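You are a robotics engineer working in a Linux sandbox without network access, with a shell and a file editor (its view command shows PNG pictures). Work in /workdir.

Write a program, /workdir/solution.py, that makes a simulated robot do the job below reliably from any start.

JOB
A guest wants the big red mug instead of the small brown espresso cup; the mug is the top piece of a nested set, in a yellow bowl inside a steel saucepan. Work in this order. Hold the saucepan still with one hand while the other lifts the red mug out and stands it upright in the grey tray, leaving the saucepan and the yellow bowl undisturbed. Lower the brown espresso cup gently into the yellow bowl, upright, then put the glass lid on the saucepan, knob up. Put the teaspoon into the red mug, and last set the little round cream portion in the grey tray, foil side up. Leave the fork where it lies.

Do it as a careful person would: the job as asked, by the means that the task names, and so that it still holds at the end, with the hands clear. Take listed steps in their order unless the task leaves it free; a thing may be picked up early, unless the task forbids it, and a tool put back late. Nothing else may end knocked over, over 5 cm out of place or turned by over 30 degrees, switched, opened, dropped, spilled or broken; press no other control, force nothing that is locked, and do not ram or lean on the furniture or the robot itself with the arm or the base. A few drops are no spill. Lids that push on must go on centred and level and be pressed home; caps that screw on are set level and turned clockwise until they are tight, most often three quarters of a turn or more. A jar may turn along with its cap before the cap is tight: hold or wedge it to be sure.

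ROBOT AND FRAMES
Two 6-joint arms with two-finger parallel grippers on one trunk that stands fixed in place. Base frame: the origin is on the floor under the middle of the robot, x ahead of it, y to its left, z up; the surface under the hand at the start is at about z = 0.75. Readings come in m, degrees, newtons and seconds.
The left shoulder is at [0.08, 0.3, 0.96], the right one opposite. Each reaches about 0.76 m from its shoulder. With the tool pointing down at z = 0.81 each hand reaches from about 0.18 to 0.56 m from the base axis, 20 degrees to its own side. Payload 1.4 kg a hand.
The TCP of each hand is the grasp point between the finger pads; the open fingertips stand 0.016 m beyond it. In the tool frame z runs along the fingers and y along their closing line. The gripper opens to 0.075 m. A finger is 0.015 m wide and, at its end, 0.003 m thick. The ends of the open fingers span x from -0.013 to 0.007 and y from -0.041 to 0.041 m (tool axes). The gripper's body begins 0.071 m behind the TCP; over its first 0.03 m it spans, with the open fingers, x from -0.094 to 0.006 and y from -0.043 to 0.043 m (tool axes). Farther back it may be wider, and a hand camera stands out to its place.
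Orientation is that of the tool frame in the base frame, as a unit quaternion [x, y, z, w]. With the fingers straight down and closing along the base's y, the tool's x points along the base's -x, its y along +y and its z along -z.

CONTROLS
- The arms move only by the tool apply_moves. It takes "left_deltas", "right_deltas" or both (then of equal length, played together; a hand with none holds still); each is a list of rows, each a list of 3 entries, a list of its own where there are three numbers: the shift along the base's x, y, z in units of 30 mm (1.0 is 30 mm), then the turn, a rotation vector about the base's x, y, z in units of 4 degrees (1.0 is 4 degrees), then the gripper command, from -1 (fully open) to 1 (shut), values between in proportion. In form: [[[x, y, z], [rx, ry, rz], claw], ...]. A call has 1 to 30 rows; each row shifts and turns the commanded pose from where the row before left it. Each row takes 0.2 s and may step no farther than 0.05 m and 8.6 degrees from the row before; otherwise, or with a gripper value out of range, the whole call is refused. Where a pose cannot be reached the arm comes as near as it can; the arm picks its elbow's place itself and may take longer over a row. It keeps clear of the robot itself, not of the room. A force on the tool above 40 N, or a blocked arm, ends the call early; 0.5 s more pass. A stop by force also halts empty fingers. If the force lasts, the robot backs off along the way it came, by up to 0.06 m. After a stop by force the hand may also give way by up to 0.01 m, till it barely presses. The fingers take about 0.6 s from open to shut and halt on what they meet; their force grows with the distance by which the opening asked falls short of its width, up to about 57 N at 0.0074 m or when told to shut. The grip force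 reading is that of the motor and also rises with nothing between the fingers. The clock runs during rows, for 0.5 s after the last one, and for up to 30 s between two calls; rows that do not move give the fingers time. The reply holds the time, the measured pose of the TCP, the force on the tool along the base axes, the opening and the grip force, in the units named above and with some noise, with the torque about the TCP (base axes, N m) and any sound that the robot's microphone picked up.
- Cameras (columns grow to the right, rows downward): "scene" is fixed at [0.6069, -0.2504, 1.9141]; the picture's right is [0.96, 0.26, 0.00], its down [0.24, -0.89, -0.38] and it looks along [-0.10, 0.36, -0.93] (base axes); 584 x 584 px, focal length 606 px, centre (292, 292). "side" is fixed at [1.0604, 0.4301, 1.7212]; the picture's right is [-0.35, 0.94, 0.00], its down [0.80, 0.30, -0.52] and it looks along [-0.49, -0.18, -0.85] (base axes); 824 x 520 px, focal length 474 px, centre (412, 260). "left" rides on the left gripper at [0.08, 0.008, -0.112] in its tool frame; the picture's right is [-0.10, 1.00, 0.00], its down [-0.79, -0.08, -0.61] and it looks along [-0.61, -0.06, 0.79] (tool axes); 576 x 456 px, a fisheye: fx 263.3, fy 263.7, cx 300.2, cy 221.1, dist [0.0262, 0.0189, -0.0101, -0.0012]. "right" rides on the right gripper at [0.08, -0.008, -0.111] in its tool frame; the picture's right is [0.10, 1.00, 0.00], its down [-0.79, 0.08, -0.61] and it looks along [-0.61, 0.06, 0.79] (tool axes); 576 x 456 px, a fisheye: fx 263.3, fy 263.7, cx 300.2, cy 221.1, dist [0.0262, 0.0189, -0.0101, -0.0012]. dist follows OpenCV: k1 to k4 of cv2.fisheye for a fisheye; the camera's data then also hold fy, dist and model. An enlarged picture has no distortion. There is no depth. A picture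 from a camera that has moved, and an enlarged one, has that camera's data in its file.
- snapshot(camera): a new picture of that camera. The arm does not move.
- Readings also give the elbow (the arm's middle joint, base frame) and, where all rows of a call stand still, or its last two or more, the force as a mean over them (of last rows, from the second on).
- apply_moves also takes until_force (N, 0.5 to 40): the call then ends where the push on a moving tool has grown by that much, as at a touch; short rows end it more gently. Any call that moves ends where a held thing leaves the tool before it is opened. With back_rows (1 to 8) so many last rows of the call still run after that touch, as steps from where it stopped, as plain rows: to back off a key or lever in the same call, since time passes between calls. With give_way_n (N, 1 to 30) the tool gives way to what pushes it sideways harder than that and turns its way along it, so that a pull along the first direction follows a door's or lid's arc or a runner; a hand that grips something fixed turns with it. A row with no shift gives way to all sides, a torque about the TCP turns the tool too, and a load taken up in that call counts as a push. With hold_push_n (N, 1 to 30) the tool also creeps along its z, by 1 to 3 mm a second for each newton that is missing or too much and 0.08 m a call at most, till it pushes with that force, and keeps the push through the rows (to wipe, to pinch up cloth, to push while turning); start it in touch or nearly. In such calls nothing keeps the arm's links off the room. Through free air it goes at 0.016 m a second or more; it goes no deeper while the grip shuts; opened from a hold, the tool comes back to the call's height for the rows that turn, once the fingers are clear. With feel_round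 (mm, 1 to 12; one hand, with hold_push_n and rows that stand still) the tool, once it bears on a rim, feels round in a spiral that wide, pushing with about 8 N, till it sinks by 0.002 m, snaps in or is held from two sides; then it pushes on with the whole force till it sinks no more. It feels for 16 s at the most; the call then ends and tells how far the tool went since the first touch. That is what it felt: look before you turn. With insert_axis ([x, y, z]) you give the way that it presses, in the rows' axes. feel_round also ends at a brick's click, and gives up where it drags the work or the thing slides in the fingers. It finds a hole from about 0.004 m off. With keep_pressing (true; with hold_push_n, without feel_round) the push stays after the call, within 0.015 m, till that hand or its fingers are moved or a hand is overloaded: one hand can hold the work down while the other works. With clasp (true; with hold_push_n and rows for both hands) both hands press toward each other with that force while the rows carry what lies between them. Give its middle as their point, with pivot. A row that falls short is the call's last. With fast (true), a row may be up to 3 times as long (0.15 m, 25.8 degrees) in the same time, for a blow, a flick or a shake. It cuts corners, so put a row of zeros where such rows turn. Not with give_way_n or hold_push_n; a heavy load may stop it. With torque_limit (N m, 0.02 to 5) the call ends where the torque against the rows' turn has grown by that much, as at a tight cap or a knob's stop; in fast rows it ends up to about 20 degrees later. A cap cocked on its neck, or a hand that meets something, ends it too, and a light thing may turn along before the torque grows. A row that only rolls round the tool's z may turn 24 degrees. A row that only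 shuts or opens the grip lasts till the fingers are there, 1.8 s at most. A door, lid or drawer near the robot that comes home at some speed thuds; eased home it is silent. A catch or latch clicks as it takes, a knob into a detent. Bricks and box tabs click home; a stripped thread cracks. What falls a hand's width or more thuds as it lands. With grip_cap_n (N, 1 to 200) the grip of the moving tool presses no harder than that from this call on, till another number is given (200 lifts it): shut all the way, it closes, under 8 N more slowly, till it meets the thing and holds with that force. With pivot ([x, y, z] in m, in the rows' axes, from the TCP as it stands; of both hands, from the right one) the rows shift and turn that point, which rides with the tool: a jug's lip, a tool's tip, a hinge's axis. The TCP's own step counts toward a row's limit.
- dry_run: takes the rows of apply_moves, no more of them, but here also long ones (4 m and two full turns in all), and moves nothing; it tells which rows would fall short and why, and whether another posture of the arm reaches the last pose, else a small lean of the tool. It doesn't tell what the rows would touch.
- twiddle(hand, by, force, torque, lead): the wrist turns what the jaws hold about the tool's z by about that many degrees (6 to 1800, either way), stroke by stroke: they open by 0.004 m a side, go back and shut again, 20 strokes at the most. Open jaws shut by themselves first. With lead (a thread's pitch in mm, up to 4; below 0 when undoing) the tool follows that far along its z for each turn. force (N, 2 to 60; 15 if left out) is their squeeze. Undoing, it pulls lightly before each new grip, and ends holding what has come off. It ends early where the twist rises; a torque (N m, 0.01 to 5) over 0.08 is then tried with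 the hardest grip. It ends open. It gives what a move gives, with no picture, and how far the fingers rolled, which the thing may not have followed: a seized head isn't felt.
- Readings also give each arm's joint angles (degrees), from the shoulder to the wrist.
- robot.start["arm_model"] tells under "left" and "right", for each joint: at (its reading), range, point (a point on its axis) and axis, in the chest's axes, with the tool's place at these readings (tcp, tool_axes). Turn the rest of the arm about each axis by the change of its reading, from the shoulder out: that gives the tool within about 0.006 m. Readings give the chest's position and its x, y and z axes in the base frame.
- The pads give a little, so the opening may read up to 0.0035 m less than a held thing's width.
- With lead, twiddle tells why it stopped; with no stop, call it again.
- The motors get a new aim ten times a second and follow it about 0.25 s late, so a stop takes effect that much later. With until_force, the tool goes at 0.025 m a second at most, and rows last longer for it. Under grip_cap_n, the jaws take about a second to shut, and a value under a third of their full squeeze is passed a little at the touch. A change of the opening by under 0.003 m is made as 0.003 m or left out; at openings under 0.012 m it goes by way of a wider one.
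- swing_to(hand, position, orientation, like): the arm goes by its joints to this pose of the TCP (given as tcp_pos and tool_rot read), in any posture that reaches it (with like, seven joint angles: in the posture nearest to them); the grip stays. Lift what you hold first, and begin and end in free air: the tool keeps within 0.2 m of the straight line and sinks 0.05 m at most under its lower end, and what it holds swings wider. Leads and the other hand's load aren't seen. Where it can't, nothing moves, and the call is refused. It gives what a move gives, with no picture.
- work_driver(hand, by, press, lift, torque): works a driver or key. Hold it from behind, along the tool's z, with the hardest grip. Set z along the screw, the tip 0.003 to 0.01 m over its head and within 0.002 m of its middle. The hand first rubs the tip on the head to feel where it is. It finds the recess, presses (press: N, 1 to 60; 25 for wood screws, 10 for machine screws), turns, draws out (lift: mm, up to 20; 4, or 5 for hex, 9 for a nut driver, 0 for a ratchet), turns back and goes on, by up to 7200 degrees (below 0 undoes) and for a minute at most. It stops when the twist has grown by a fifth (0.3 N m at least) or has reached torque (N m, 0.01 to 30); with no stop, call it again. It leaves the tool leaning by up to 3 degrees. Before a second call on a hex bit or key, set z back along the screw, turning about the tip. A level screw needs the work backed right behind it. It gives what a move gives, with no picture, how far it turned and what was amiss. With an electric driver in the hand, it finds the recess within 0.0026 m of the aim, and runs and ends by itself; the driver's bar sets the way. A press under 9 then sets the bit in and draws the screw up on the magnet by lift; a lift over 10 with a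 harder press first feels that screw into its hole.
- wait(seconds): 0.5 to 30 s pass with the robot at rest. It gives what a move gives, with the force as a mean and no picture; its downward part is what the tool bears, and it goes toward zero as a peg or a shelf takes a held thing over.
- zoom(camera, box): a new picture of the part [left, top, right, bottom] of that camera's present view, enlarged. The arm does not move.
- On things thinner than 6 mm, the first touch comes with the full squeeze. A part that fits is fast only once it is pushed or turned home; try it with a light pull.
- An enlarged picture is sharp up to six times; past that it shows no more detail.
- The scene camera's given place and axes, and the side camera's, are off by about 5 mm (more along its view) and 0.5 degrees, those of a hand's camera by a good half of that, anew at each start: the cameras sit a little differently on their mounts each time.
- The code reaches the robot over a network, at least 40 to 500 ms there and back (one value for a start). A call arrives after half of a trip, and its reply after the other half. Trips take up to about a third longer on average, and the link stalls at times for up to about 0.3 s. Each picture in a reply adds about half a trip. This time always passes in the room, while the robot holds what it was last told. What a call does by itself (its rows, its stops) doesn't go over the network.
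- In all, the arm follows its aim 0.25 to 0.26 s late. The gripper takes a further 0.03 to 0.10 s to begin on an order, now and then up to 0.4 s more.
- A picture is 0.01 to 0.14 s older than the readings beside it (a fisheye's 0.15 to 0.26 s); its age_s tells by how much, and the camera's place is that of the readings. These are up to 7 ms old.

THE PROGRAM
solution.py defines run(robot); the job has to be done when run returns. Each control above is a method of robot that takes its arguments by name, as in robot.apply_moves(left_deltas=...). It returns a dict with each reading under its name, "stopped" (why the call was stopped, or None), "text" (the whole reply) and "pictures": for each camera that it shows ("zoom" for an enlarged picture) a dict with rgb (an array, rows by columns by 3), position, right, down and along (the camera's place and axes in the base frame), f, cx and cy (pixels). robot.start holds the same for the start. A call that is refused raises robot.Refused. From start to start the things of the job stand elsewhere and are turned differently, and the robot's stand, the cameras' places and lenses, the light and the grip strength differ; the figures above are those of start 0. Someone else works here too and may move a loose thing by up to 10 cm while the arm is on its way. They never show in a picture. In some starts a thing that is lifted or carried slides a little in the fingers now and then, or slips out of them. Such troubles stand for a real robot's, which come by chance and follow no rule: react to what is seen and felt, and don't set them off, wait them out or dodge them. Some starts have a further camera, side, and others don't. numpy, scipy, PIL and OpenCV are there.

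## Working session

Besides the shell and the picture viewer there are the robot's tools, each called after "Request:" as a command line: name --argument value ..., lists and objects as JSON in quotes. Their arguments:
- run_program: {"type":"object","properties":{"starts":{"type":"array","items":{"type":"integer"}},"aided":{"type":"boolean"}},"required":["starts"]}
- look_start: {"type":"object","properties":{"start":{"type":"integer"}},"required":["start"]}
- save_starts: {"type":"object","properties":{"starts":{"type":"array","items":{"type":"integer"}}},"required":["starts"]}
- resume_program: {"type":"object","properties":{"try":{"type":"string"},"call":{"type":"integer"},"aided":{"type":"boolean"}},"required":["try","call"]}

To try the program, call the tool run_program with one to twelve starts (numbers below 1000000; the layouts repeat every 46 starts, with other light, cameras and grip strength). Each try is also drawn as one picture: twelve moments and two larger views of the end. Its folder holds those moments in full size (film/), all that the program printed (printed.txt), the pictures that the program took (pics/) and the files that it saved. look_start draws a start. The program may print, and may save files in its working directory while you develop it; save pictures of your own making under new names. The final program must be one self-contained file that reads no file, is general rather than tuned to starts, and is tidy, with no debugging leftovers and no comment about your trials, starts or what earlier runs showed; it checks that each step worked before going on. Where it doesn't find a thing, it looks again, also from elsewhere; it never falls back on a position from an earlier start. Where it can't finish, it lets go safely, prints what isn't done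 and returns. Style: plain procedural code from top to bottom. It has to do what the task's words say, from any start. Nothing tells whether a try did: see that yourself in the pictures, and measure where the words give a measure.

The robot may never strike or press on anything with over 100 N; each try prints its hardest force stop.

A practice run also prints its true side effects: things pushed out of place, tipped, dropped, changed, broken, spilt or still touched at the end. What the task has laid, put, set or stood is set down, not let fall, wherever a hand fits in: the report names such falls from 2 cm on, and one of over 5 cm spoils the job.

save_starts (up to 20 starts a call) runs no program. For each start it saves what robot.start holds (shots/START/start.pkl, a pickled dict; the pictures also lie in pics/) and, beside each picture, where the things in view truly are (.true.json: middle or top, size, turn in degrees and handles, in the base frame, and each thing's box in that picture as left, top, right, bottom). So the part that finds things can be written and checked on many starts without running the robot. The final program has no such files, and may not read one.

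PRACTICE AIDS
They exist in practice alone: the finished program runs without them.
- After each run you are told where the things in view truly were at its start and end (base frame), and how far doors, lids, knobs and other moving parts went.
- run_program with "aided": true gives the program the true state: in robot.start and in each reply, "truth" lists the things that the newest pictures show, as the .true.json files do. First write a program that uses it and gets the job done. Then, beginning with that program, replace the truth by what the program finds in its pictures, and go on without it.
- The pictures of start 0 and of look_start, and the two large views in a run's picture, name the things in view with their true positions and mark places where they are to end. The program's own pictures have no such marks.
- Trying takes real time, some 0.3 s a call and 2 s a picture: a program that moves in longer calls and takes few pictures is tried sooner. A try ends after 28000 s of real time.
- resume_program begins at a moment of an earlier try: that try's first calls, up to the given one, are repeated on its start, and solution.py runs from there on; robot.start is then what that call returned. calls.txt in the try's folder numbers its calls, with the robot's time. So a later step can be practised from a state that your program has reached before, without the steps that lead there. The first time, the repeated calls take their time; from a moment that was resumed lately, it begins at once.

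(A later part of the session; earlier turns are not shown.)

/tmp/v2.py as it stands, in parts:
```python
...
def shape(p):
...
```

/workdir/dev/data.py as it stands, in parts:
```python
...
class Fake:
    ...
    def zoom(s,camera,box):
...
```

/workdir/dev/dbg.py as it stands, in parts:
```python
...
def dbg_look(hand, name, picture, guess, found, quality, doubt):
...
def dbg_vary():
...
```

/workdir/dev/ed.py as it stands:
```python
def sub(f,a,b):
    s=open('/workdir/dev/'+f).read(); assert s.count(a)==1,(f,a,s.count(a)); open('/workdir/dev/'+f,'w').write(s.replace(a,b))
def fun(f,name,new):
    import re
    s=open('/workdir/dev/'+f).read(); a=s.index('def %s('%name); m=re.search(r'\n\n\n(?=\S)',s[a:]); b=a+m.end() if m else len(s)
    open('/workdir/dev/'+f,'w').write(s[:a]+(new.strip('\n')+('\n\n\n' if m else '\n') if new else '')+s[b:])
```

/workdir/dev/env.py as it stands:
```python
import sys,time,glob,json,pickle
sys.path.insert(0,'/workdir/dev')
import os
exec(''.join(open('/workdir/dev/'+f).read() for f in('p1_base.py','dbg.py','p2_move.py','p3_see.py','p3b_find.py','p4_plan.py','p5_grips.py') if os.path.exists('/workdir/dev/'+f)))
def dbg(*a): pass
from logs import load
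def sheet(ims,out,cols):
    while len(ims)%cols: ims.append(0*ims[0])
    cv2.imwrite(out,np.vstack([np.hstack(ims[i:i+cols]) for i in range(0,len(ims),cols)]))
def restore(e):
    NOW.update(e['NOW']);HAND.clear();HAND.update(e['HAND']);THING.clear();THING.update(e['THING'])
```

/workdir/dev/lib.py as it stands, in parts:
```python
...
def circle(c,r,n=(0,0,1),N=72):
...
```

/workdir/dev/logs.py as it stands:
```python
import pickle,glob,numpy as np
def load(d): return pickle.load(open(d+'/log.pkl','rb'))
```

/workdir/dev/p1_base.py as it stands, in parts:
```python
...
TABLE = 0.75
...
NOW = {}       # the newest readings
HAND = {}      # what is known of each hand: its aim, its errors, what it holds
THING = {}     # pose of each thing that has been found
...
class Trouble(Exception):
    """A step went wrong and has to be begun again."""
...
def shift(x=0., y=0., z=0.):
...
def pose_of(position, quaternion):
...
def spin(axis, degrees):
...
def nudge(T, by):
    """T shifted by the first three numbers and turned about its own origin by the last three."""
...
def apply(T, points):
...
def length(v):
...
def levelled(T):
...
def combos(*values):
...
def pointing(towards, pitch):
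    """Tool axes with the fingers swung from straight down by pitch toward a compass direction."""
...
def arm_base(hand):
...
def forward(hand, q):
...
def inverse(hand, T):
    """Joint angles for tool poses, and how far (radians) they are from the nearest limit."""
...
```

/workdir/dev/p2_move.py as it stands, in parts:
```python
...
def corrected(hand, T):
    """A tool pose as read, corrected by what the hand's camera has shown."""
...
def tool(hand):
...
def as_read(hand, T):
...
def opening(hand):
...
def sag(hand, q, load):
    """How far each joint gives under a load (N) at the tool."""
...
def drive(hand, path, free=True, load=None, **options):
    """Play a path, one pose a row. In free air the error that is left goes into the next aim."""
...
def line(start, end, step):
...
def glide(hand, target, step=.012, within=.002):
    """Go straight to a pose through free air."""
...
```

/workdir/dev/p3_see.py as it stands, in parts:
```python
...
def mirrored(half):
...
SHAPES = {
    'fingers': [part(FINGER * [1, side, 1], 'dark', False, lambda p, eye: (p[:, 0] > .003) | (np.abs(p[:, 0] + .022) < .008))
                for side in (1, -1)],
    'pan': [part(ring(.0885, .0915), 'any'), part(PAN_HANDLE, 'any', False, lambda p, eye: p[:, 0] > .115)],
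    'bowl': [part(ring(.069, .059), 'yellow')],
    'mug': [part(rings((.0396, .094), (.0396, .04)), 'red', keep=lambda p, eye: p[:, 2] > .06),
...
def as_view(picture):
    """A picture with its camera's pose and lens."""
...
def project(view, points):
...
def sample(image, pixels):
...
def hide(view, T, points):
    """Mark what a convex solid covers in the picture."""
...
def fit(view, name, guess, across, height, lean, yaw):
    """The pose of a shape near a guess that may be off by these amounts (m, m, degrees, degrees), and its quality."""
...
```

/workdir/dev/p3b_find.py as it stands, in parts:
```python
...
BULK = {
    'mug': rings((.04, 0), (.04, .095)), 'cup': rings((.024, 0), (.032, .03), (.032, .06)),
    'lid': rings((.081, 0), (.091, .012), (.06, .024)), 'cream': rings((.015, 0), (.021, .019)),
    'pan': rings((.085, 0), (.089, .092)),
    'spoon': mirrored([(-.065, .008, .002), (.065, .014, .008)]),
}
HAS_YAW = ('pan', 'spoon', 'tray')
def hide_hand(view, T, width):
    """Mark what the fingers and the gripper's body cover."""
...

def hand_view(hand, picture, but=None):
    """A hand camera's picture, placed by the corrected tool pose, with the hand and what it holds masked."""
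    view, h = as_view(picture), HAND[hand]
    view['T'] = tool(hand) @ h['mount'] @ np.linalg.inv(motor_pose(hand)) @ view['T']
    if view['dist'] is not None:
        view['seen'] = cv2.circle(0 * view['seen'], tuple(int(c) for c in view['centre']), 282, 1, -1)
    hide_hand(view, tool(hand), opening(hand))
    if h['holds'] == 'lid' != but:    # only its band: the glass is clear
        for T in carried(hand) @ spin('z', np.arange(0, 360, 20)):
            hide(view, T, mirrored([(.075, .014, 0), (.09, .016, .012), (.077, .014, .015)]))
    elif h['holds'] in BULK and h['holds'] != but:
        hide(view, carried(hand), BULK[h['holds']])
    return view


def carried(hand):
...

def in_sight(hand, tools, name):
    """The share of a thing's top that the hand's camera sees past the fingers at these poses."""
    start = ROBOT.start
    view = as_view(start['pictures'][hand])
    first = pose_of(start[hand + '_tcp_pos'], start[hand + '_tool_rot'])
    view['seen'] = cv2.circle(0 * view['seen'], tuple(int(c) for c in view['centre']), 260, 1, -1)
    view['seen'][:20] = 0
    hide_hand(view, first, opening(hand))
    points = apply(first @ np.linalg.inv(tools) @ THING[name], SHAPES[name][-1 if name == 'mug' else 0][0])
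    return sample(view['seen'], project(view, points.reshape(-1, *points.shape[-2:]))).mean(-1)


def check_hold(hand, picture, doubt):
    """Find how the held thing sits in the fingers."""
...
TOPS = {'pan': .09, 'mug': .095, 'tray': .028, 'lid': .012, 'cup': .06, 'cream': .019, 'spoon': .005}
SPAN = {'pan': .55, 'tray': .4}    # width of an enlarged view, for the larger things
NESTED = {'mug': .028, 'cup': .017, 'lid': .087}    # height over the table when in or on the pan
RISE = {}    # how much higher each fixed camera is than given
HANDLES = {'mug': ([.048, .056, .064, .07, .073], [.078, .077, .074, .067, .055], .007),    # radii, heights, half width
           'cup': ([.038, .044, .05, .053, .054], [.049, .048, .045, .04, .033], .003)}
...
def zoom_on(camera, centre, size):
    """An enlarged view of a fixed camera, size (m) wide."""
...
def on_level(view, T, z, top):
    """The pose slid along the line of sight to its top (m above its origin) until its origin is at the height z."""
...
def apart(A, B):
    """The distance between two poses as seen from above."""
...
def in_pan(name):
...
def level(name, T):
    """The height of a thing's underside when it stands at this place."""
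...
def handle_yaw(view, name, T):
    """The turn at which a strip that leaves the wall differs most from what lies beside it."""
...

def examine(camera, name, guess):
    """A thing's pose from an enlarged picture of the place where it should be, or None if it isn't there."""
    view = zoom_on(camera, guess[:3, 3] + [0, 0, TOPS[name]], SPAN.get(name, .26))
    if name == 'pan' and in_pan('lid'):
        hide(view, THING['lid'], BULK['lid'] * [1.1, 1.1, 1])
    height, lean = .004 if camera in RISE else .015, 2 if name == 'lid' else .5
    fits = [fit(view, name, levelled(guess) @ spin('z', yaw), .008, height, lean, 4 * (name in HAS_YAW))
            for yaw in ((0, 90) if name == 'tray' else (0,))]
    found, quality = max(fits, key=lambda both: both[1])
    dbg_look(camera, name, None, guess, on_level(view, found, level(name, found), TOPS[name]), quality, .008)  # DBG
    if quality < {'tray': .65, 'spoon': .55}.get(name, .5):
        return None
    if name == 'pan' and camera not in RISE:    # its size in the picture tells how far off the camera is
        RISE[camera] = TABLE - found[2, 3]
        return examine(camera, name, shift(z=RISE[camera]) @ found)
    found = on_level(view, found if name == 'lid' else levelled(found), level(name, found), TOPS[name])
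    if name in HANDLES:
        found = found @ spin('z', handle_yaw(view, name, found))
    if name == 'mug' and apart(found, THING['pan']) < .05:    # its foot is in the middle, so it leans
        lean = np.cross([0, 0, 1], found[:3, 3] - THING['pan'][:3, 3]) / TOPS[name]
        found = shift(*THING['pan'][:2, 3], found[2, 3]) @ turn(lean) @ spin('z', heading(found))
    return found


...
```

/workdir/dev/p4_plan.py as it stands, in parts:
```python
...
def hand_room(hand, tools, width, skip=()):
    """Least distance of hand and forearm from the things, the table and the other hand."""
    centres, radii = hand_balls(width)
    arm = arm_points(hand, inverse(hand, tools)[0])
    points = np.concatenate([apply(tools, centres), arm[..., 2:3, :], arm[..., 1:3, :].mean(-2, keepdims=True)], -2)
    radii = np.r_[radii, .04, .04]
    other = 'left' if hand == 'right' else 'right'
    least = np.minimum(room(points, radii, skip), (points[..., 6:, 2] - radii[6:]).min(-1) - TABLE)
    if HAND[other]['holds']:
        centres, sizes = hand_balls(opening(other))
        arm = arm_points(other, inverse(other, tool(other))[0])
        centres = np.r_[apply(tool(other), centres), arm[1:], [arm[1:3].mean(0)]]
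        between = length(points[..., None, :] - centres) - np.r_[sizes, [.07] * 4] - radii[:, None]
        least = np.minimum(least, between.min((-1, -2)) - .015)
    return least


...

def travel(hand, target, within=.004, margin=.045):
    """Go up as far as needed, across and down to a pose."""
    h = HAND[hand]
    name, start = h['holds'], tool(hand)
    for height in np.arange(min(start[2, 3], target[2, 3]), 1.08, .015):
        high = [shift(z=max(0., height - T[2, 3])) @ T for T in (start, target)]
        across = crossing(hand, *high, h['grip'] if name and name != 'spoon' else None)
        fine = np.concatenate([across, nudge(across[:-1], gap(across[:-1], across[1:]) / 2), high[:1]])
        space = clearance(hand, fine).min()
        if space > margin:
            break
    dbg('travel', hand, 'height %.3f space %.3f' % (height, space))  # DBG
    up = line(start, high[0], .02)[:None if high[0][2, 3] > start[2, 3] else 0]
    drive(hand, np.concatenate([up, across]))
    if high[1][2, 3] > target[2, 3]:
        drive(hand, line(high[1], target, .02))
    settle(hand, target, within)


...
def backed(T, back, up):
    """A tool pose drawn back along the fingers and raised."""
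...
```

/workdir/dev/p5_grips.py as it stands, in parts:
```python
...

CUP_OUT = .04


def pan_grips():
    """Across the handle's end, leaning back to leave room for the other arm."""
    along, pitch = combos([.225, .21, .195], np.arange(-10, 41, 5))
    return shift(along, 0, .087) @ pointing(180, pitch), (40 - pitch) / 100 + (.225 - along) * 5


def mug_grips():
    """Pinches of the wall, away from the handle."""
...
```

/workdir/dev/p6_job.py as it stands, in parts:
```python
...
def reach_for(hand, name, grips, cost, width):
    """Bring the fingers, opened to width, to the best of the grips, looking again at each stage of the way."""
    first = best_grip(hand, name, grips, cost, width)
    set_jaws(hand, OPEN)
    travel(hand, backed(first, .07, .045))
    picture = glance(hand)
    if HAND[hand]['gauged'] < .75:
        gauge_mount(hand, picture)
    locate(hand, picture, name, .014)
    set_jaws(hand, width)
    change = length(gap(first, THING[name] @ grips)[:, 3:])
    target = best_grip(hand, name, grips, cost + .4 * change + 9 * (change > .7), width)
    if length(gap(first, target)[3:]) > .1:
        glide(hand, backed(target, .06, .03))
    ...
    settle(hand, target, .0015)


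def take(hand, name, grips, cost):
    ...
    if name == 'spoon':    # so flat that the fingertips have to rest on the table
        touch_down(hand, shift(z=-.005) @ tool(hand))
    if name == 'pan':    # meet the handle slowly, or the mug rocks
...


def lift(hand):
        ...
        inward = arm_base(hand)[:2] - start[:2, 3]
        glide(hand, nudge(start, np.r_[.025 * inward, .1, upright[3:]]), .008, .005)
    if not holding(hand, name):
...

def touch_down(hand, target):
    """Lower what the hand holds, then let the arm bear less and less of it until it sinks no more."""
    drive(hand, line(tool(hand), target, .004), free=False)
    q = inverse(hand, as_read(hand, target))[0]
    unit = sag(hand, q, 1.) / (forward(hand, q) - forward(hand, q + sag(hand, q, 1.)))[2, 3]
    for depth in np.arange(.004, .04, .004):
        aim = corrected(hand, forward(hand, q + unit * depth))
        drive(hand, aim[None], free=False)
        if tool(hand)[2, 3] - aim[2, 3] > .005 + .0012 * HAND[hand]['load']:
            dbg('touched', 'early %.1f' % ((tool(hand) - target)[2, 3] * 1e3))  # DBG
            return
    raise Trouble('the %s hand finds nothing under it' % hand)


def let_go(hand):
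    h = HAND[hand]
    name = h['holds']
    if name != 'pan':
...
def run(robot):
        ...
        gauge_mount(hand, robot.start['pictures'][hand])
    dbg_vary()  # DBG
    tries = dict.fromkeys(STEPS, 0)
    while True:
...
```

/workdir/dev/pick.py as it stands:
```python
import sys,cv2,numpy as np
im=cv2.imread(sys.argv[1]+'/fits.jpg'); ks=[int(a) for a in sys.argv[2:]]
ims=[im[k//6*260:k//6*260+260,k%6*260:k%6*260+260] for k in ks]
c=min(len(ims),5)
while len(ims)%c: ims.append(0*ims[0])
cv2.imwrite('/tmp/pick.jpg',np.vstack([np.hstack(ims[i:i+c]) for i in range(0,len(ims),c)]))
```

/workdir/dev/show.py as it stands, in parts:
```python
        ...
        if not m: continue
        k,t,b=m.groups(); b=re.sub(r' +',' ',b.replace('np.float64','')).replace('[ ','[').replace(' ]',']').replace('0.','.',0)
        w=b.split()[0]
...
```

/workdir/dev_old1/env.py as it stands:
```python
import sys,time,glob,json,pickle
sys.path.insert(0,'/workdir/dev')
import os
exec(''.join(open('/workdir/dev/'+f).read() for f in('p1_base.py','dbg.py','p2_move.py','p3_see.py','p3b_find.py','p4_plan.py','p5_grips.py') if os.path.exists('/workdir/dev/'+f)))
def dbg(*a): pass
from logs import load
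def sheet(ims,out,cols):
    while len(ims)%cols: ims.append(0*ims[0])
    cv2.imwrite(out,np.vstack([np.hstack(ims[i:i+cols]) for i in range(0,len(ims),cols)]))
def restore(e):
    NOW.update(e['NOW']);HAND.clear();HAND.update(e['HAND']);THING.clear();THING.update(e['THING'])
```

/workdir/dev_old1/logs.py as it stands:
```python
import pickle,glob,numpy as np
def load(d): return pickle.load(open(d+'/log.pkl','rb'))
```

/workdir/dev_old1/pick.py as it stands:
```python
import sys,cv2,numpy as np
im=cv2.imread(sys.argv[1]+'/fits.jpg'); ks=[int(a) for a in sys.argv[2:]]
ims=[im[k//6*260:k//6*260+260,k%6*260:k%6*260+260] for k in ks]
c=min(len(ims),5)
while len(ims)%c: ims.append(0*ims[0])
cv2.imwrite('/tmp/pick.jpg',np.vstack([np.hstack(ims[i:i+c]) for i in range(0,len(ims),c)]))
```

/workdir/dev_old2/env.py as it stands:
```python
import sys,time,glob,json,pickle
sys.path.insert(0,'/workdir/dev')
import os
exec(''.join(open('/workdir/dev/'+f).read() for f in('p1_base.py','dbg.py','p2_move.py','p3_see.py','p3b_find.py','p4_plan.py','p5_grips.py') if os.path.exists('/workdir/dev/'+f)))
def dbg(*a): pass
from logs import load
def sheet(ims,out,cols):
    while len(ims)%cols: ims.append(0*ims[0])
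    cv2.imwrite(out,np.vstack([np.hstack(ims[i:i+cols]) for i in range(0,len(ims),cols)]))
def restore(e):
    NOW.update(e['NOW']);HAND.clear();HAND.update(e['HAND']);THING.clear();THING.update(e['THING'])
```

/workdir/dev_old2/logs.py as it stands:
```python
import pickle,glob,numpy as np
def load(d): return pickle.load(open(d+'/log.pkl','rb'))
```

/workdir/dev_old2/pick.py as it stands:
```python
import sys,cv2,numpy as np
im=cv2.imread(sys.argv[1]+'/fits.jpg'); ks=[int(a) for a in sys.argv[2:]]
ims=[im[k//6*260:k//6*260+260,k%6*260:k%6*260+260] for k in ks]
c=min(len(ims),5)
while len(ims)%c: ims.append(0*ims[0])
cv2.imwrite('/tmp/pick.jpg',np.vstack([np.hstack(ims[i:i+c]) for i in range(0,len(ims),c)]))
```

```bash
cd /workdir; for s in 22 10 42 4 33; do echo "## $s"; grep -n -E "===== spoon" runs/022_start$s/dbg.txt | head -1 | cut -d: -f1 > /tmp/n; n=$(cat /tmp/n); tail -n +$n runs/022_start$s/dbg.txt | grep -E "grip |jaws (left|right) 0 |touched|HOLD|!!" | head -9 | cut -c1-150; done; grep -n -A32 "===== spoon" runs/022_start22/dbg.txt | sed -n 18,34p | cut -c1-170
```

```text
## 22
[211 374s] grip left spoon value 2.28 [  4.  12. 136.  35.  -8.  72.]
[217 394s] grip left spoon value 2.28 [  2.  14. 137.  33.  -9.  70.]
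[229 410s] touched early -3.2
[230 411s] jaws left 0 0.013 16.3
[231 413s] !! stopped in row 5 (left hand): the held thing left the tool; the commanded pose is now the measured one ['stopped in row 5 (left hand): t
[243 430s] grip left spoon value 2.24 [  2.  12. 138.  33.  -9.  72.]
[249 452s] grip left spoon value 2.24 [ -0.  14. 137.  32. -11.  69.]
[258 464s] touched early -2.3
[259 466s] jaws left 0 0.0127 16.5
## 10
[180 331s] grip left spoon value 1.38 [ 18.  56.  56.  76.   6. -45.]
[193 358s] grip left spoon value 1.37 [ 17.  52.  66.  62.  -0. -46.]
[197 374s] grip left spoon value 1.37 [ 15.  49.  72.  57.  -2. -45.]
[208 389s] touched early 1.1
[209 391s] jaws left 0 0.0122 19.6
[212 396s] HOLD l spoon doubt 0.004 q 0.73 [-0.2 -0.1  0.9] [-1.   0.  -1.1] offset [12.  5.  2.] #79
[215 407s] HOLD l spoon doubt 0.003 q 0.88 [-3.8  0.8 -0.4] [ 0.5 -0.4 -0.6] offset [12.  5.  2.] #80
[219 414s] HOLD l spoon doubt 0.003 q 0.90 [-3.5  6.3  3.7] [ 2.3  4.1 -0.3] offset [40. -8.  3.] #82
[224 422s] HOLD l spoon doubt 0.003 q 0.25 [ 1.6 -0.7 -1. ] [ 1.2 -0.4 -1.3] offset [40. -8.  3.] #84
## 42
[181 299s] grip left spoon value 1.24 [ 37.  26. 112.  43.  13. -94.]
[185 312s] grip left spoon value 1.24 [ 40.  32. 108.  43.  15. -91.]
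[196 326s] touched early -1.4
[197 328s] jaws left 0 0.0121 16.6
[200 332s] HOLD l spoon doubt 0.004 q 0.82 [-1.  -0.7  0.5] [ 0.2 -0.1 -0.6] offset [  2. -18.   2.] #71
[203 343s] HOLD l spoon doubt 0.003 q 0.92 [ 0.6 -0.7  0.6] [0.7 0.  1. ] offset [  2. -18.   2.] #72
[209 351s] HOLD l spoon doubt 0.003 q 0.92 [ 1.  -1.6  0. ] [-2.1 -0.4 -0.8] offset [  6.  -4. -11.] #74
[213 357s] HOLD l spoon doubt 0.003 q 0.40 [ 0.9 -1.9  1.9] [ 3.1  0.  -0.3] offset [  3.  -9. -19.] #76
[261 382s] grip right spoon value -7.04 [13. 84.  6. 93.  3. 11.]
## 4
[172 306s] grip left spoon value 2.61 [ -7.  30. 100.  46.  -4. -14.]
[177 323s] grip left spoon value 2.61 [ -7.  33. 102.  40.  -3. -12.]
[191 344s] touched early 6.4
[192 346s] jaws left 0 0.0128 18.3
[195 351s] HOLD l spoon doubt 0.004 q 0.97 [ 1.6 -2.5 -0.5] [ 0.2 -1.5  3.3] offset [-2. -7. 18.] #71
[198 359s] HOLD l spoon doubt 0.003 q 0.91 [-1.6 -0.3 -0.3] [-0.1  0.1 -0.2] offset [-2. -7. 18.] #72
[201 366s] touched early 1.4
[213 383s] grip left spoon value 1.33 [ 11.  47.  81.  57.  10. -68.]
[217 399s] grip left spoon value 1.32 [ 11.  44.  83.  58.  11. -69.]
## 33
[233 427s] grip left spoon value 1.42 [ 32.  32. 112.  62.   3.  -5.]
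[239 445s] grip left spoon value 1.42 [ 33.  38. 110.  59.   2.  -5.]
[249 460s] touched early -3.6
[250 462s] jaws left 0 0.0115 18.9
[253 466s] HOLD l spoon doubt 0.004 q 0.95 [ 1.9 -0.5  1.7] [ 0.6 -0.7  0.9] offset [-1. -7.  8.] #89
[256 476s] HOLD l spoon doubt 0.003 q 0.75 [ 0.5 -0.4  0.6] [ 0.1 -0.1  0.3] offset [-1. -7.  8.] #90
[261 485s] touched early 5.3
[272 497s] grip left spoon value 1.27 [  1.  28. 119.  35. -17.  82.]
[277 516s] grip left spoon value 1.27 [  2.  26. 118.  35. -16.  84.]
269-[223 402s] LOOK l spoon doubt 0.004 q 0.78 [0.1 0.5 2.2] [-0.6 -0.4 -0.5] offset [ 1. -2.  4.] #83
270-[224 404s]  drive l 3 at [0.233 0.372 0.775] miss [ 1.4 -0.1  1.4] [ 0.3 -0.3 -0.2] bias [ 3.  0. -2.] elb 138 F [2.4, -2.0, -2.3] 
271-[225 406s]  drive l 2 at [0.234 0.372 0.776] miss [ 0.3 -0.1 -0.3] [-0.2 -0.1  0.1] bias [ 4.  0. -1.] elb 138 F [1.4, 1.3, -1.8] 
272-[226 407s]  drive l 3 at [0.236 0.372 0.772] miss [-1.6  0.3 -0.9] [ 0.   0.7 -0. ] bias [ 4. -0. -1.] elb 138 F [0.7, 0.1, 0.9] contact
273-[227 408s]  drive l 1 at [0.229 0.372 0.769] miss [-2.4 -0.1 -1.4] [0.  0.4 0.2] bias [ 4. -0. -1.] elb 138 F [0.5, -0.2, 3.2] contact
274-[228 409s]  drive l 1 at [0.229 0.372 0.768] miss [-9.9 -0.8 -4.7] [-0.1  1.9  0.1] bias [ 4. -0. -1.] elb 139 F [2.6, -2.6, 6.2] contact
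275-[229 410s]  drive l 1 at [0.228 0.373 0.768] miss [-16.5  -1.6  -7.8] [-1.   2.9  0.2] bias [ 4. -0. -1.] elb 139 F [0.7, -2.0, 12.0] contact
276-[229 410s] touched early -3.2
277-[230 411s] jaws left 0 0.013 16.3
278-[231 413s] !! stopped in row 5 (left hand): the held thing left the tool; the commanded pose is now the measured one ['stopped in row 5 (left hand): the held thing le
279-[231 413s] TROUBLE stopped in row 5 (left hand): the held thing left the tool; the commanded pose is now the measured one
280-[233 416s] jaws left 0.025 0.0251 0.1
281-[234 419s]  drive l 12 at [0.233 0.37  0.838] miss [ 1.7 -0.   0.8] [-0.  -0.3 -0. ] bias [0. 0. 0.] elb 133 F [0.5, 1.3, -1.9] contact
282-[235 420s] travel left height 0.927 space 0.046
283-[237 430s]  drive l 42 at [0.09  0.658 0.978] miss [-0.1  1.9  2.2] [ 0.6 -0.1  0.4] bias [0. 0. 0.] elb 92 F [0.3, -4.2, -2.1] 
284-[238 430s] LOOK s pan doubt 0.008 q 0.94 [ 0.9 -0.5  0. ] [ 0.1 -0.  -0.2] offset [ 1. -8. -1.] #84
--
```

```bash
cd /workdir; cat > /tmp/s1.py <<'E'
exec(open('/workdir/dev/env.py').read())
ims=[]
for d,ks in (('022_start42',[0,2]),('022_start10',[0,2,3]),('022_start4',[0])):
    L=[e for e in load('/workdir/runs/'+d) if e['kind']=='look' and e['name']=='spoon' and e['doubt']<0]
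    for k in ks:
        im=np.asarray(L[k]['pic']['rgb'])[...,::-1][60:330,170:440]
        ims.append(cv2.resize(im,(400,400),interpolation=cv2.INTER_CUBIC))
sheet(ims,'/tmp/a.jpg',3)
E
python3 /tmp/s1.py
```

```text
(no output)
```

View /tmp/a.jpg

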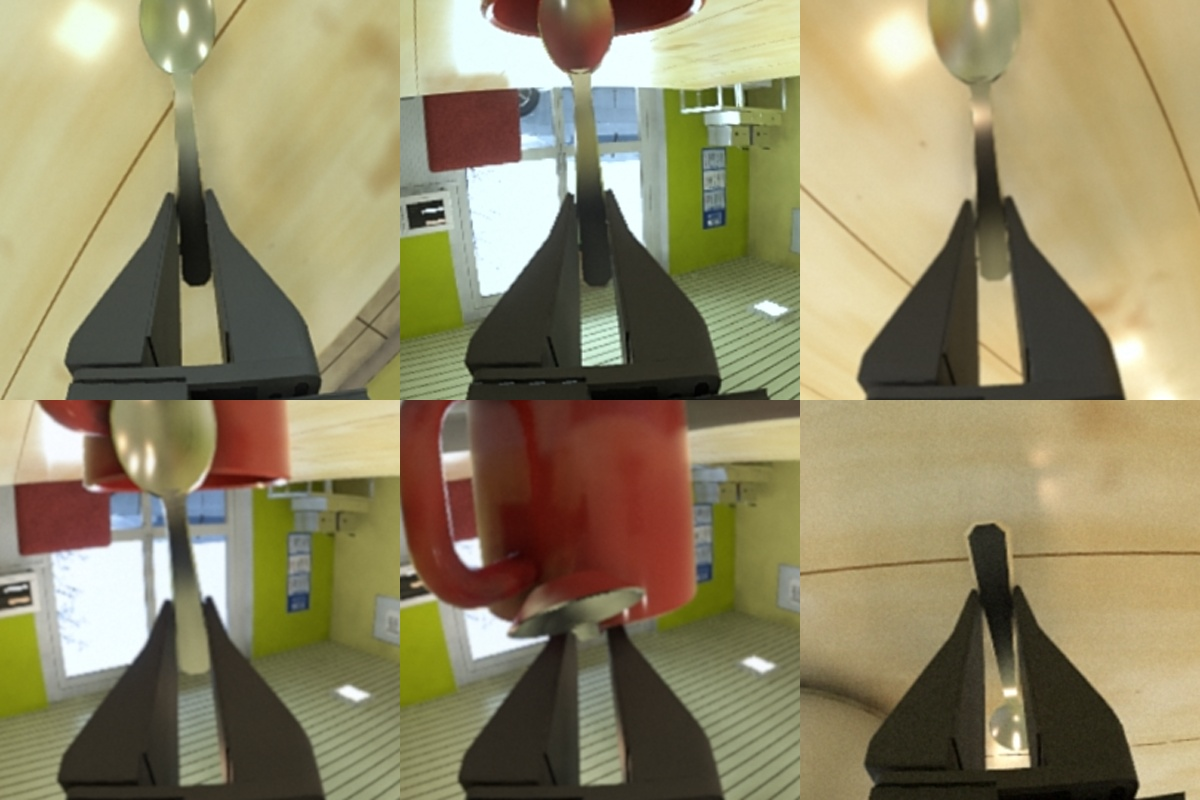

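```bash
cd /workdir; awk '/^\[21[2-9] |^\[22[0-9] /' runs/022_start10/dbg.txt | cut -c1-175; grep truth runs/022_start10/dbg.txt | cut -c1-200
```

```text
[212 396s] HOLD l spoon doubt 0.004 q 0.73 [-0.2 -0.1  0.9] [-1.   0.  -1.1] offset [12.  5.  2.] #79
[212 396s] put spoon value 0.42 [ 0.455 -0.266  0.82 ] [-54.  60.  58.  -9.   7.   1.]
[212 396s] travel left height 0.959 space 0.048
[214 407s]  drive l 45 at [ 0.381 -0.16   0.978] miss [-0.2 -1.2 -1.7] [-0.9  0.  -0. ] bias [ 2. -0.  3.] elb 96 F [2.9, -2.5, -1.3] 
[215 407s] HOLD l spoon doubt 0.003 q 0.88 [-3.8  0.8 -0.4] [ 0.5 -0.4 -0.6] offset [12.  5.  2.] #80
[215 407s] LOOK l mug doubt 0.014 q 0.71 [-32.3   7.6   0.6] [-1.4  0.8 -0. ] offset [12.  5.  2.] #81
[215 407s] travel left height 0.977 space 0.040
[216 410s]  drive l 6 at [ 0.453 -0.26   0.977] miss [-0.4 -0.2  0. ] [0.5 0.8 0. ] bias [ 1. -2.  1.] elb 68 F [-2.2, 6.0, -0.8] 
[217 413s]  drive l 9 at [ 0.451 -0.261  0.932] miss [ 1.6  1.3 -0.8] [-0.2 -0.5  0.4] bias [ 1. -2.  1.] elb 70 F [-0.2, 0.4, 1.9] 
[218 414s]  drive l 2 at [ 0.453 -0.259  0.931] miss [ 0.  -0.6  0.3] [-0.2 -0.1 -0.2] bias [ 3. -1.  1.] elb 71 F [-1.4, 1.1, 1.7] 
[219 414s] HOLD l spoon doubt 0.003 q 0.90 [-3.5  6.3  3.7] [ 2.3  4.1 -0.3] offset [40. -8.  3.] #82
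[219 414s] LOOK l mug doubt 0.005 q 0.36 [-4.9 -3.5  5.5] [-1.9 -0.  -0. ] offset [40. -8.  3.] #83
[220 418s]  drive l 9 at [ 0.458 -0.266  0.895] miss [-3.2  1.1 -6.7] [ 1.   0.5 -0.5] bias [ 3. -1.  1.] elb 74 F [0.0, 1.0, 1.8] 
[221 420s]  drive l 3 at [ 0.456 -0.267  0.892] miss [-1.4  1.3 -3.7] [0.5 0.6 0.2] bias [-1. -0. -6.] elb 74 F [-0.7, 0.3, 2.7] 
[222 421s]  drive l 2 at [ 0.456 -0.266  0.891] miss [-1.5  0.8 -2.8] [ 0.4  0.5 -0.2] bias [-2.  1. -9.] elb 74 F [0.9, -0.7, 1.6] 
[223 422s]  drive l 2 at [ 0.454 -0.265  0.888] miss [ 0.2  0.1 -0.6] [ 0.1  0.2 -0. ] bias [ -3.   2. -12.] elb 74 F [3.0, -3.6, -1.7] 
[224 422s] HOLD l spoon doubt 0.003 q 0.25 [ 1.6 -0.7 -1. ] [ 1.2 -0.4 -1.3] offset [40. -8.  3.] #84
[224 422s] LOOK l mug doubt 0.005 q 0.57 [-6.5 -2.  -0.4] [-1.6 -1.8 -0. ] offset [40. -8.  3.] #85
[224 422s] tilts spoon true 28 believed 68
[225 425s]  drive l 9 at [ 0.461 -0.267  0.88 ] miss [ -7.    1.5 -19.7] [ 2.2  1.4 -0.5] bias [ -3.   2. -13.] elb 77 F [0.5, 2.2, 3.4] 
[226 428s] !! stopped in row 6 (left hand): the held thing left the tool; the commanded pose is now the measured one ['stopped in row 6 (left hand): the held thing left the to
[226 428s] TROUBLE stopped in row 6 (left hand): the held thing left the tool; the commanded pose is now the measured one
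[228 430s] jaws left 0.025 0.025 0.1
[229 433s]  drive l 10 at [ 0.446 -0.256  0.922] miss [0.4 1.2 6.7] [-0.4 -0.5  0.4] bias [0. 0. 0.] elb 83 F [4.1, -6.9, -3.0] contact
[64 119s] truth  | mug [ 0.589 -0.587  0.909] y112 t8 | bowl [0.545 0.134 0.754] y-175 t14
[93 174s] truth  | mug [ 0.439 -0.263  0.754] y149 t0
[135 251s] truth  | cup [0.539 0.138 0.765] y136 t9
[168 313s] truth  | lid [0.55  0.131 0.837] y1 t0
[275 449s] truth  | spoon [ 0.406 -0.223  0.812] y167 t100
```

```bash
cd /workdir; python3 dev/pick.py runs/022_start10 81 83 85 $(grep "LOOK s mug" runs/022_start10/dbg.txt | tail -1 | sed 's/.*#//'); grep -E "LOOK s mug|leaning" runs/022_start10/dbg.txt | cut -c1-150; cat runs/022_start10/printed.txt | cut -c1-150
```

```text
[9 16s] LOOK s mug doubt 0.008 q 0.85 [0.1 2.6 0. ] [ 0.3 -0.4  0. ] offset [-0. 10. -0.] #2
[88 174s] LOOK s mug doubt 0.008 q 0.99 [ 2.5  1.6 -3.6] [-0.3  0.6 -0. ] offset [10.  7. -2.] #27
[130 251s] LOOK s mug doubt 0.008 q 0.98 [ 0.2 -0.1  0. ] [-0.2 -0.1  0. ] offset [11.  7. -2.] #46
[176 331s] LOOK s mug doubt 0.008 q 0.99 [-0.  0.  0.] [-0.2 -0.1 -0. ] offset [11.  7. -2.] #64
[189 358s] LOOK s mug doubt 0.008 q 0.99 [ 0. -0.  0.] [-0.2 -0.1  0. ] offset [11.  7. -2.] #70
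[235 449s] LOOK s mug doubt 0.008 q 0.97 [ 0.4 -0.   0. ] [-0.2 -0.  -0. ] offset [11.  7. -2.] #87
[279 523s] LOOK s mug doubt 0.008 q 0.97 [-0.  0.  0.] [-0.2 -0.  -0. ] offset [11.  7. -2.] #117
[289 536s] LOOK s mug doubt 0.008 q 0.98 [-0. -0.  0.] [-0.2 -0.  -0. ] offset [11.  7. -2.] #124
Trouble: the right hand does not get where it is sent
Trouble: the left hand does not get where it is sent
Trouble: stopped in row 6 (left hand): the held thing left the tool; the commanded pose is now the measured one
Trouble: the spoon is nowhere to be seen
Trouble: not all that the step needs has been found
Trouble: the left hand has no way to the spoon
Not done: put the teaspoon into the mug
Not done: set the cream portion in the tray
```

View /tmp/pick.jpg

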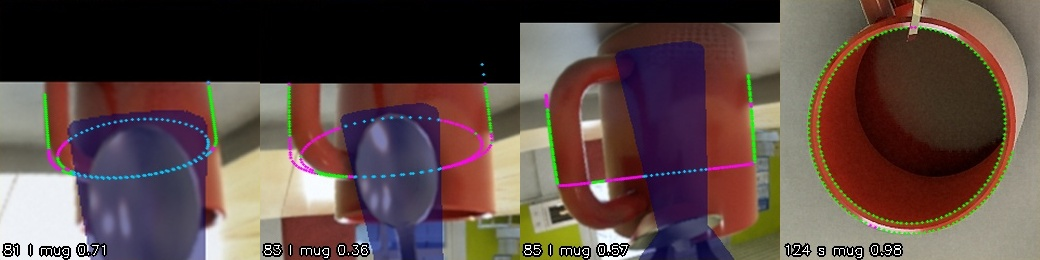

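```bash
cd /workdir; cat /tmp/c2.py | head -20; cat > /tmp/s2.py <<'E'
exec(open('/workdir/dev/env.py').read())
ims=[]
for d in ('022_start42','022_start10','022_start4','022_start33','021_start19'):
    k=[l for l in open('/workdir/runs/'+d+'/dbg.txt') if 'LOOK s mug' in l][-1].split()[0][1:]
    fs=glob.glob('/workdir/runs/%s/pics/%03d*.png'%(d,int(k))); print(d,k,[f.split('/')[-1] for f in fs],[l[-50:].strip() for l in open('/workdir/runs/'+d+'/dbg.txt') if 'truth' in l and 'spoon' in l][-1:])
E
python3 /tmp/s2.py; ls runs/022_start42/pics | tail -4
```

```text
exec(open('/workdir/dev/env.py').read()); exec(open('/workdir/dev/p6_job.py').read())
from PIL import Image
def pic(f):
    p=json.load(open(f[:-3]+'json')); p['rgb']=np.array(Image.open(f).convert('RGB')); return p
o=[]
for d in ['021_start19','021_start10','021_start5']:
    L=pickle.load(open('/workdir/runs/%s/log.pkl'%d,'rb'))
    Z=sorted(glob.glob('/workdir/runs/%s/pics/*zoom.png'%d))
    for e in L:
        if e['kind']=='look' and e['hand']=='scene' and e['name']=='mug' and e['call']>60:
            restore(e); c=THING['mug'][:3,3]+[0,0,.095]; THING['mug']=on_level
            best=None
            e['d']=d
    calls=[l for l in open('/workdir/runs/%s/calls.txt'%d) if 'zoom' in l]
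    idx={int(l.split()[0]):k for k,l in enumerate(calls)}
    for e in [e for e in L if 'd' in e]:
        restore(e); p=pic(Z[idx[e['call']]]); THING['mug']=e['found']
        zoom_on=lambda *a: as_view(p)
        dbg=lambda *a: o.append(a[1]); t=time.time(); r=spoon_leaning()
        print(d[4:],e['call'],o[-1],'%.1fs'%(time.time()-t),None if r is None else round(tilt(r)),end='; ')
022_start42 353 ['353_zoom.png'] ['s] truth  | spoon [ 0.465 -0.262  0.814] y121 t69']
022_start10 289 ['289_zoom.png'] ['] truth  | spoon [ 0.406 -0.223  0.812] y167 t100']
022_start4 297 ['297_zoom.png'] ['s] truth  | spoon [ 0.485 -0.181  0.814] y143 t65']
022_start33 462 ['462_zoom.png'] ['s] truth  | spoon [ 0.427 -0.124  0.812] y130 t77']
021_start19 394 [] ['y-50 t0 | spoon [ 0.425 -0.224  0.807] y123 t129']
432_zoom.json
432_zoom.png
433_zoom.json
433_zoom.png
```

```bash
cd /workdir; cat > /tmp/s2.py <<'E'
exec(open('/workdir/dev/env.py').read())
ims=[]
for d,k in (('022_start42',353),('022_start10',289),('022_start4',297),('022_start33',462),('021_start19',394)):
    fs=glob.glob('/workdir/runs/%s/pics/%03d*.png'%(d,k))
    if not fs:
        calls=[l for l in open('/workdir/runs/%s/calls.txt'%d) if 'zoom' in l]; idx={int(l.split()[0]):j for j,l in enumerate(calls)}
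        fs=[sorted(glob.glob('/workdir/runs/%s/pics/*zoom.png'%d))[idx[k]]]
    ims.append(cv2.resize(cv2.imread(fs[0])[112:472,112:472],(240,240),interpolation=cv2.INTER_AREA))
sheet(ims,'/tmp/a.jpg',5)
E
python3 /tmp/s2.py
```

```text
(no output)
```

View /tmp/a.jpg

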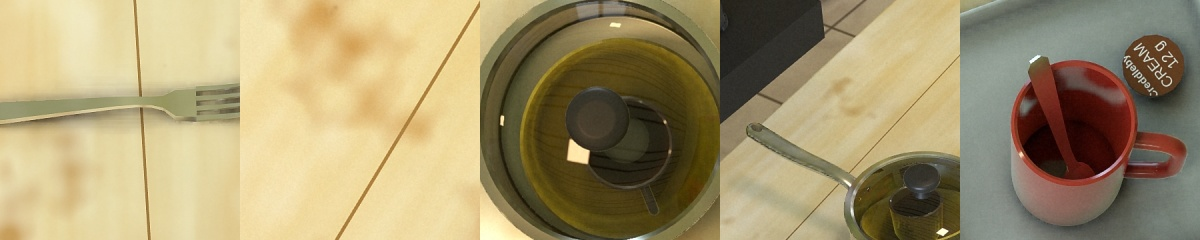

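```bash
cd /workdir; cat >> dev/env.py <<'E'
def zoom_at(d,k):
    from PIL import Image
    calls=[l for l in open('/workdir/runs/%s/calls.txt'%d) if 'zoom' in l]; idx={int(l.split()[0]):j for j,l in enumerate(calls)}
    f=sorted(glob.glob('/workdir/runs/%s/pics/*zoom.png'%d))[idx[k]]
    p=json.load(open(f[:-3]+'json')); p['rgb']=np.array(Image.open(f).convert('RGB')); return p
E
cat > /tmp/s2.py <<'E'
exec(open('/workdir/dev/env.py').read())
ims=[]
for d,k in (('022_start42',353),('022_start10',289),('022_start4',297),('022_start33',462),('021_start19',394)):
    ims.append(cv2.resize(zoom_at(d,k)['rgb'][132:452,132:452,::-1],(240,240),interpolation=cv2.INTER_AREA))
sheet(ims,'/tmp/a.jpg',5)
E
python3 /tmp/s2.py
```

```text
(no output)
```

View /tmp/a.jpg

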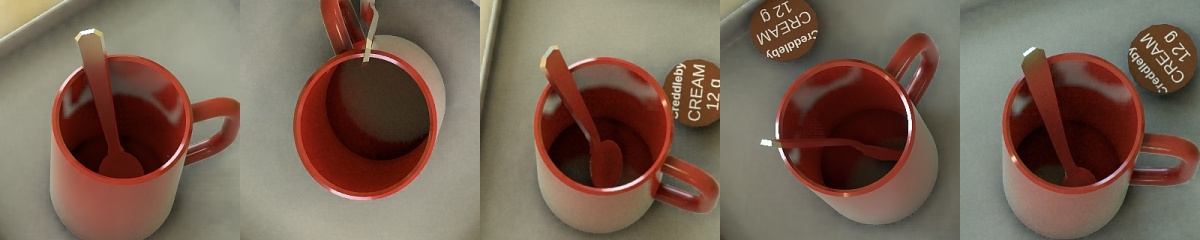

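```bash
cd /workdir; cp -r dev dev_old3; cat > /tmp/e1.py <<'E'
exec(open('/workdir/dev/ed.py').read())
# masks of held things
sub('p3_see.py',"""    if h['holds'] == 'lid' != but:    # only its band: the glass is clear
        for T in carried(hand) @ spin('z', np.arange(0, 360, 20)):
            hide(view, T, mirrored([(.075, .014, 0), (.09, .016, .012), (.077, .014, .015)]))
    elif h['holds'] in BULK and h['holds'] != but:
        hide(view, carried(hand), BULK[h['holds']])
    return view
""","""    if h['holds'] != but:
        hide_held(view, hand, tool(hand))
    return view
""")
sub('p3_see.py',"def hand_view(hand, picture, but=None):",'''def hide_held(view, hand, T):
    """Mark what the thing in a hand at the pose T covers."""
    name = HAND[hand]['holds']
    if name == 'lid':    # only its band: the glass is clear
        solids = apply(spin('z', np.arange(0, 360, 20)), mirrored([(.075, .014, 0), (.09, .016, .012), (.077, .014, .015)]))
    else:
        solids = [points for points, *_ in SHAPES[name]] if name == 'spoon' else [BULK[name]] if name else []
    for points in solids:
        hide(view, T @ np.linalg.inv(HAND[hand]['grip']), points)


def hand_view(hand, picture, but=None):''')
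fun('p3_see.py','in_sight','''
def in_sight(hand, tools, name):
    """The share of a thing's outline that the hand's camera sees past the fingers and their load at these poses."""
    start = ROBOT.start
    view = as_view(start['pictures'][hand])
    first = pose_of(start[hand + '_tcp_pos'], start[hand + '_tool_rot'])
    view['seen'] = cv2.circle(0 * view['seen'], tuple(int(c) for c in view['centre']), 260, 1, -1)
    view['seen'][:20] = 0
    hide_hand(view, first, opening(hand))
    hide_held(view, hand, first)
    points = apply(first @ np.linalg.inv(tools) @ THING[name], SHAPES[name][0][0])
    return sample(view['seen'], project(view, points.reshape(-1, *points.shape[-2:]))).mean(-1)
''')
# scene camera
fun('p3b_find.py','examine','''
def examine(camera, name, guess):
    """A thing's pose from an enlarged picture of the place where it should be, or None if it isn't there."""
    view = zoom_on(camera, guess[:3, 3] + [0, 0, TOPS[name]], SPAN.get(name, .26))
    if name == 'pan' and in_pan('lid'):
        hide(view, THING['lid'], BULK['lid'] * [1.1, 1.1, 1])
    nested = name in NESTED and apart(guess, THING['pan']) < .06
    height, lean = .004 if camera in RISE else .015, LEANS[name] if nested else .5
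    start = THING['pan'] @ shift(z=NESTED[name]) if nested and name == 'mug' else levelled(guess)
    fits = [fit(view, name, start @ spin('z', yaw), .008, height, lean, 4 * (name in HAS_YAW))
            for yaw in ((0, 90) if name == 'tray' else (0,))]
    found, quality = max(fits, key=lambda both: both[1])
    dbg_look(camera, name, None, guess, on_level(view, found, level(name, found), TOPS[name]), quality, .008)  # DBG
    if quality < {'tray': .65, 'spoon': .65}.get(name, .5):
        return None
    if name == 'pan' and camera not in RISE:    # its size in the picture tells how far off the camera is
        RISE[camera] = TABLE - found[2, 3]
        return examine(camera, name, shift(z=RISE[camera]) @ found)
    found = on_level(view, found if nested else levelled(found), level(name, found), TOPS[name])
    if name in HANDLES:
        found = found @ spin('z', handle_yaw(view, name, found))
    return found
''')
sub('p3b_find.py',"RISE = {} ","LEANS = {'mug': 11, 'cup': 4, 'lid': 2}    # degrees by which it may lean there\nRISE = {} ")
fun('p3b_find.py','spoon_leaning','''
def mug_mouth():
    """What the scene camera sees within the mug's rim, a millimetre to the pixel."""
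    rim = THING['mug'][:3, 3] + [0, 0, TOPS['mug']]
    view = zoom_on('scene', rim, .26)
    x, y = np.meshgrid(*2 * [np.arange(-.033, .0335, .001)])
    colours = sample(cv2.GaussianBlur(view['rgb'], (0, 0), 1.5), project(view, rim + np.stack([x, y, 0 * x], -1)))
    return np.log(colours + 20) * (np.hypot(x, y) < .033)[..., None]


def changed_area(before, after):
    """How many pixels of the mug's mouth look different."""
    return (length(after - before) > .15).sum()
''')
# planning
sub('p4_plan.py',"between.min((-1, -2)) - .015)","between.min((-1, -2)) - .05)")
sub('p4_plan.py',"def travel(hand, target,",'''def within_reach(hand, T):
    """The pose drawn in toward the arm as far as is needed to reach it with ease."""
    inward = (arm_base(hand) - T[:3, 3]) * [1, 1, 0]
    poses = shift(*np.outer(inward / length(inward), np.arange(0, .08, .005))) @ T
    return poses[np.minimum(inverse(hand, as_read(hand, poses))[1], .04).argmax()]


def travel(hand, target,''')
sub('p4_plan.py',"high = [shift(z=max(0., height - T[2, 3])) @ T for T in (start, target)]","high = [within_reach(hand, shift(z=height - T[2, 3]) @ T) if height > T[2, 3] else T for T in (start, target)]")
fun('p5_grips.py','pan_grips','''
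def pan_grips():
    """Across the handle's end, leaning back and aside to leave room for the other arm."""
    along, pitch, aside = combos([.225, .21, .195], np.arange(-10, 41, 5), [-24, -12, 0, 12, 24])
    grips = shift(along, 0, .087) @ spin('x', aside) @ pointing(180, pitch)
    return grips, (40 - pitch) / 100 + (.225 - along) * 5 + np.abs(aside) / 150
''')
sub('p5_grips.py',"CUP_OUT = .04","CUP_OUT = .075")
sub('p6_job.py',"    travel(hand, backed(first, .07, .045))","    travel(hand, within_reach(hand, backed(first, .07, .045)))")
sub('p6_job.py',"        glide(hand, nudge(start, np.r_[.025 * inward, .1, upright[3:]]), .008, .005)","        drive(hand, line(tool(hand), nudge(start, np.r_[.045 * inward, .1, upright[3:]]), .008))")
fun('p6_job.py','touch_down','''
def touch_down(hand, target):
    """Lower the hand, then let the arm bear less and less of its load until it sinks no more."""
    drive(hand, line(tool(hand), target, .004), free=False)
    q = inverse(hand, as_read(hand, target))[0]
    unit = sag(hand, q, 1.) / (forward(hand, q) - forward(hand, q + sag(hand, q, 1.)))[2, 3]
    behind = 0.
    for depth in np.arange(.004, .04, .004):
        q = inverse(hand, as_read(hand, shift(z=behind - depth) @ target))[0]
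        aim = corrected(hand, forward(hand, q + unit * behind))
        drive(hand, aim[None], free=False)
        behind = max(0., tool(hand)[2, 3] - aim[2, 3])
        if behind > .005 + .0012 * HAND[hand]['load']:
            dbg('touched', 'early %.1f' % ((tool(hand) - target)[2, 3] * 1e3), NOW[hand + '_ft_force'])  # DBG
            return
    raise Trouble('the %s hand finds nothing under it' % hand)
''')
sub('p6_job.py',"    dbg_vary()  # DBG\n","")
E
python3 /tmp/e1.py; cat > /tmp/t1.py <<'E'
exec(open('/workdir/dev/env.py').read()); exec(open('/workdir/dev/p6_job.py').read())
import collections
class R: pass
ROBOT=R()
qs=collections.defaultdict(list)
for d in sorted(glob.glob('/workdir/runs/02[12]_*')):
    d=d.split('/')[-1]; L=[e for e in load('/workdir/runs/'+d) if e['kind']=='look' and e['hand']=='scene']
    for e in L: qs[e['name']].append(round(e['quality'],2))
    M=[]
    for e in L:
        if e['name']=='mug' and e['quality']>.5 and e['HAND']['right']['holds']!='mug' and apart(e['found'],e['THING']['pan'])>.1:
            restore(e); THING['mug']=e['found']; p=zoom_at(d,e['call']); zoom_on=lambda *a: as_view(p); M.append((e['call'],mug_mouth()))
    print(d[4:],[(b[0],[int((length(a[1]-b[1])>t).sum()) for t in(.1,.15,.25)]) for a,b in zip(M,M[1:])])
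print(sorted(qs['spoon']))
E
python3 /tmp/t1.py 2>&1 | sed 's/np.float64//g; s/[()]//g; s/, /,/g' | cut -c1-900
```

```text
Traceback most recent call last:
  File "/tmp/t1.py",line 12,in <module>
    restoree; THING['mug']=e['found']; p=zoom_atd,e['call']; zoom_on=lambda *a: as_viewp; M.appende['call'],mug_mouth
                                                                                                                    ^^^^^^^^^
NameError: name 'mug_mouth' is not definedTraceback (most recent call last):
  File "/tmp/e1.py", line 3, in <module>
    sub('p3_see.py',"""    if h['holds'] == 'lid' != but:    # only its band: the glass is clear
    ~~~^^^^^^^^^^^^^^^^^^^^^^^^^^^^^^^^^^^^^^^^^^^^^^^^^^^^^^^^^^^^^^^^^^^^^^^^^^^^^^^^^^^^^^^^^
            for T in carried(hand) @ spin('z', np.arange(0, 360, 20)):
            ^^^^^^^^^^^^^^^^^^^^^^^^^^^^^^^^^^^^^^^^^^^^^^^^^^^^^^^^^^
    ...<6 lines>...
        return view
        ^^^^^^^^^^^
    """)
    ^^^^
  File "<string>", line 2, in sub
AssertionError: ('p3_see.py', "    if h['holds'] == 'lid' != but:    # only its band: the glass is clear\n        for T in carried(hand) @ spin('z', np.arange(0, 360, 20)):\n            hide(view, T, mirrored([(.075, .014, 0), (.09, .016, .012), (.077, .014, .015)]))\n    elif h['holds'] in BULK and h['holds'] != but:\n        hide(view, carried(hand), BULK[h['holds']])\n    return view\n", 0)
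```

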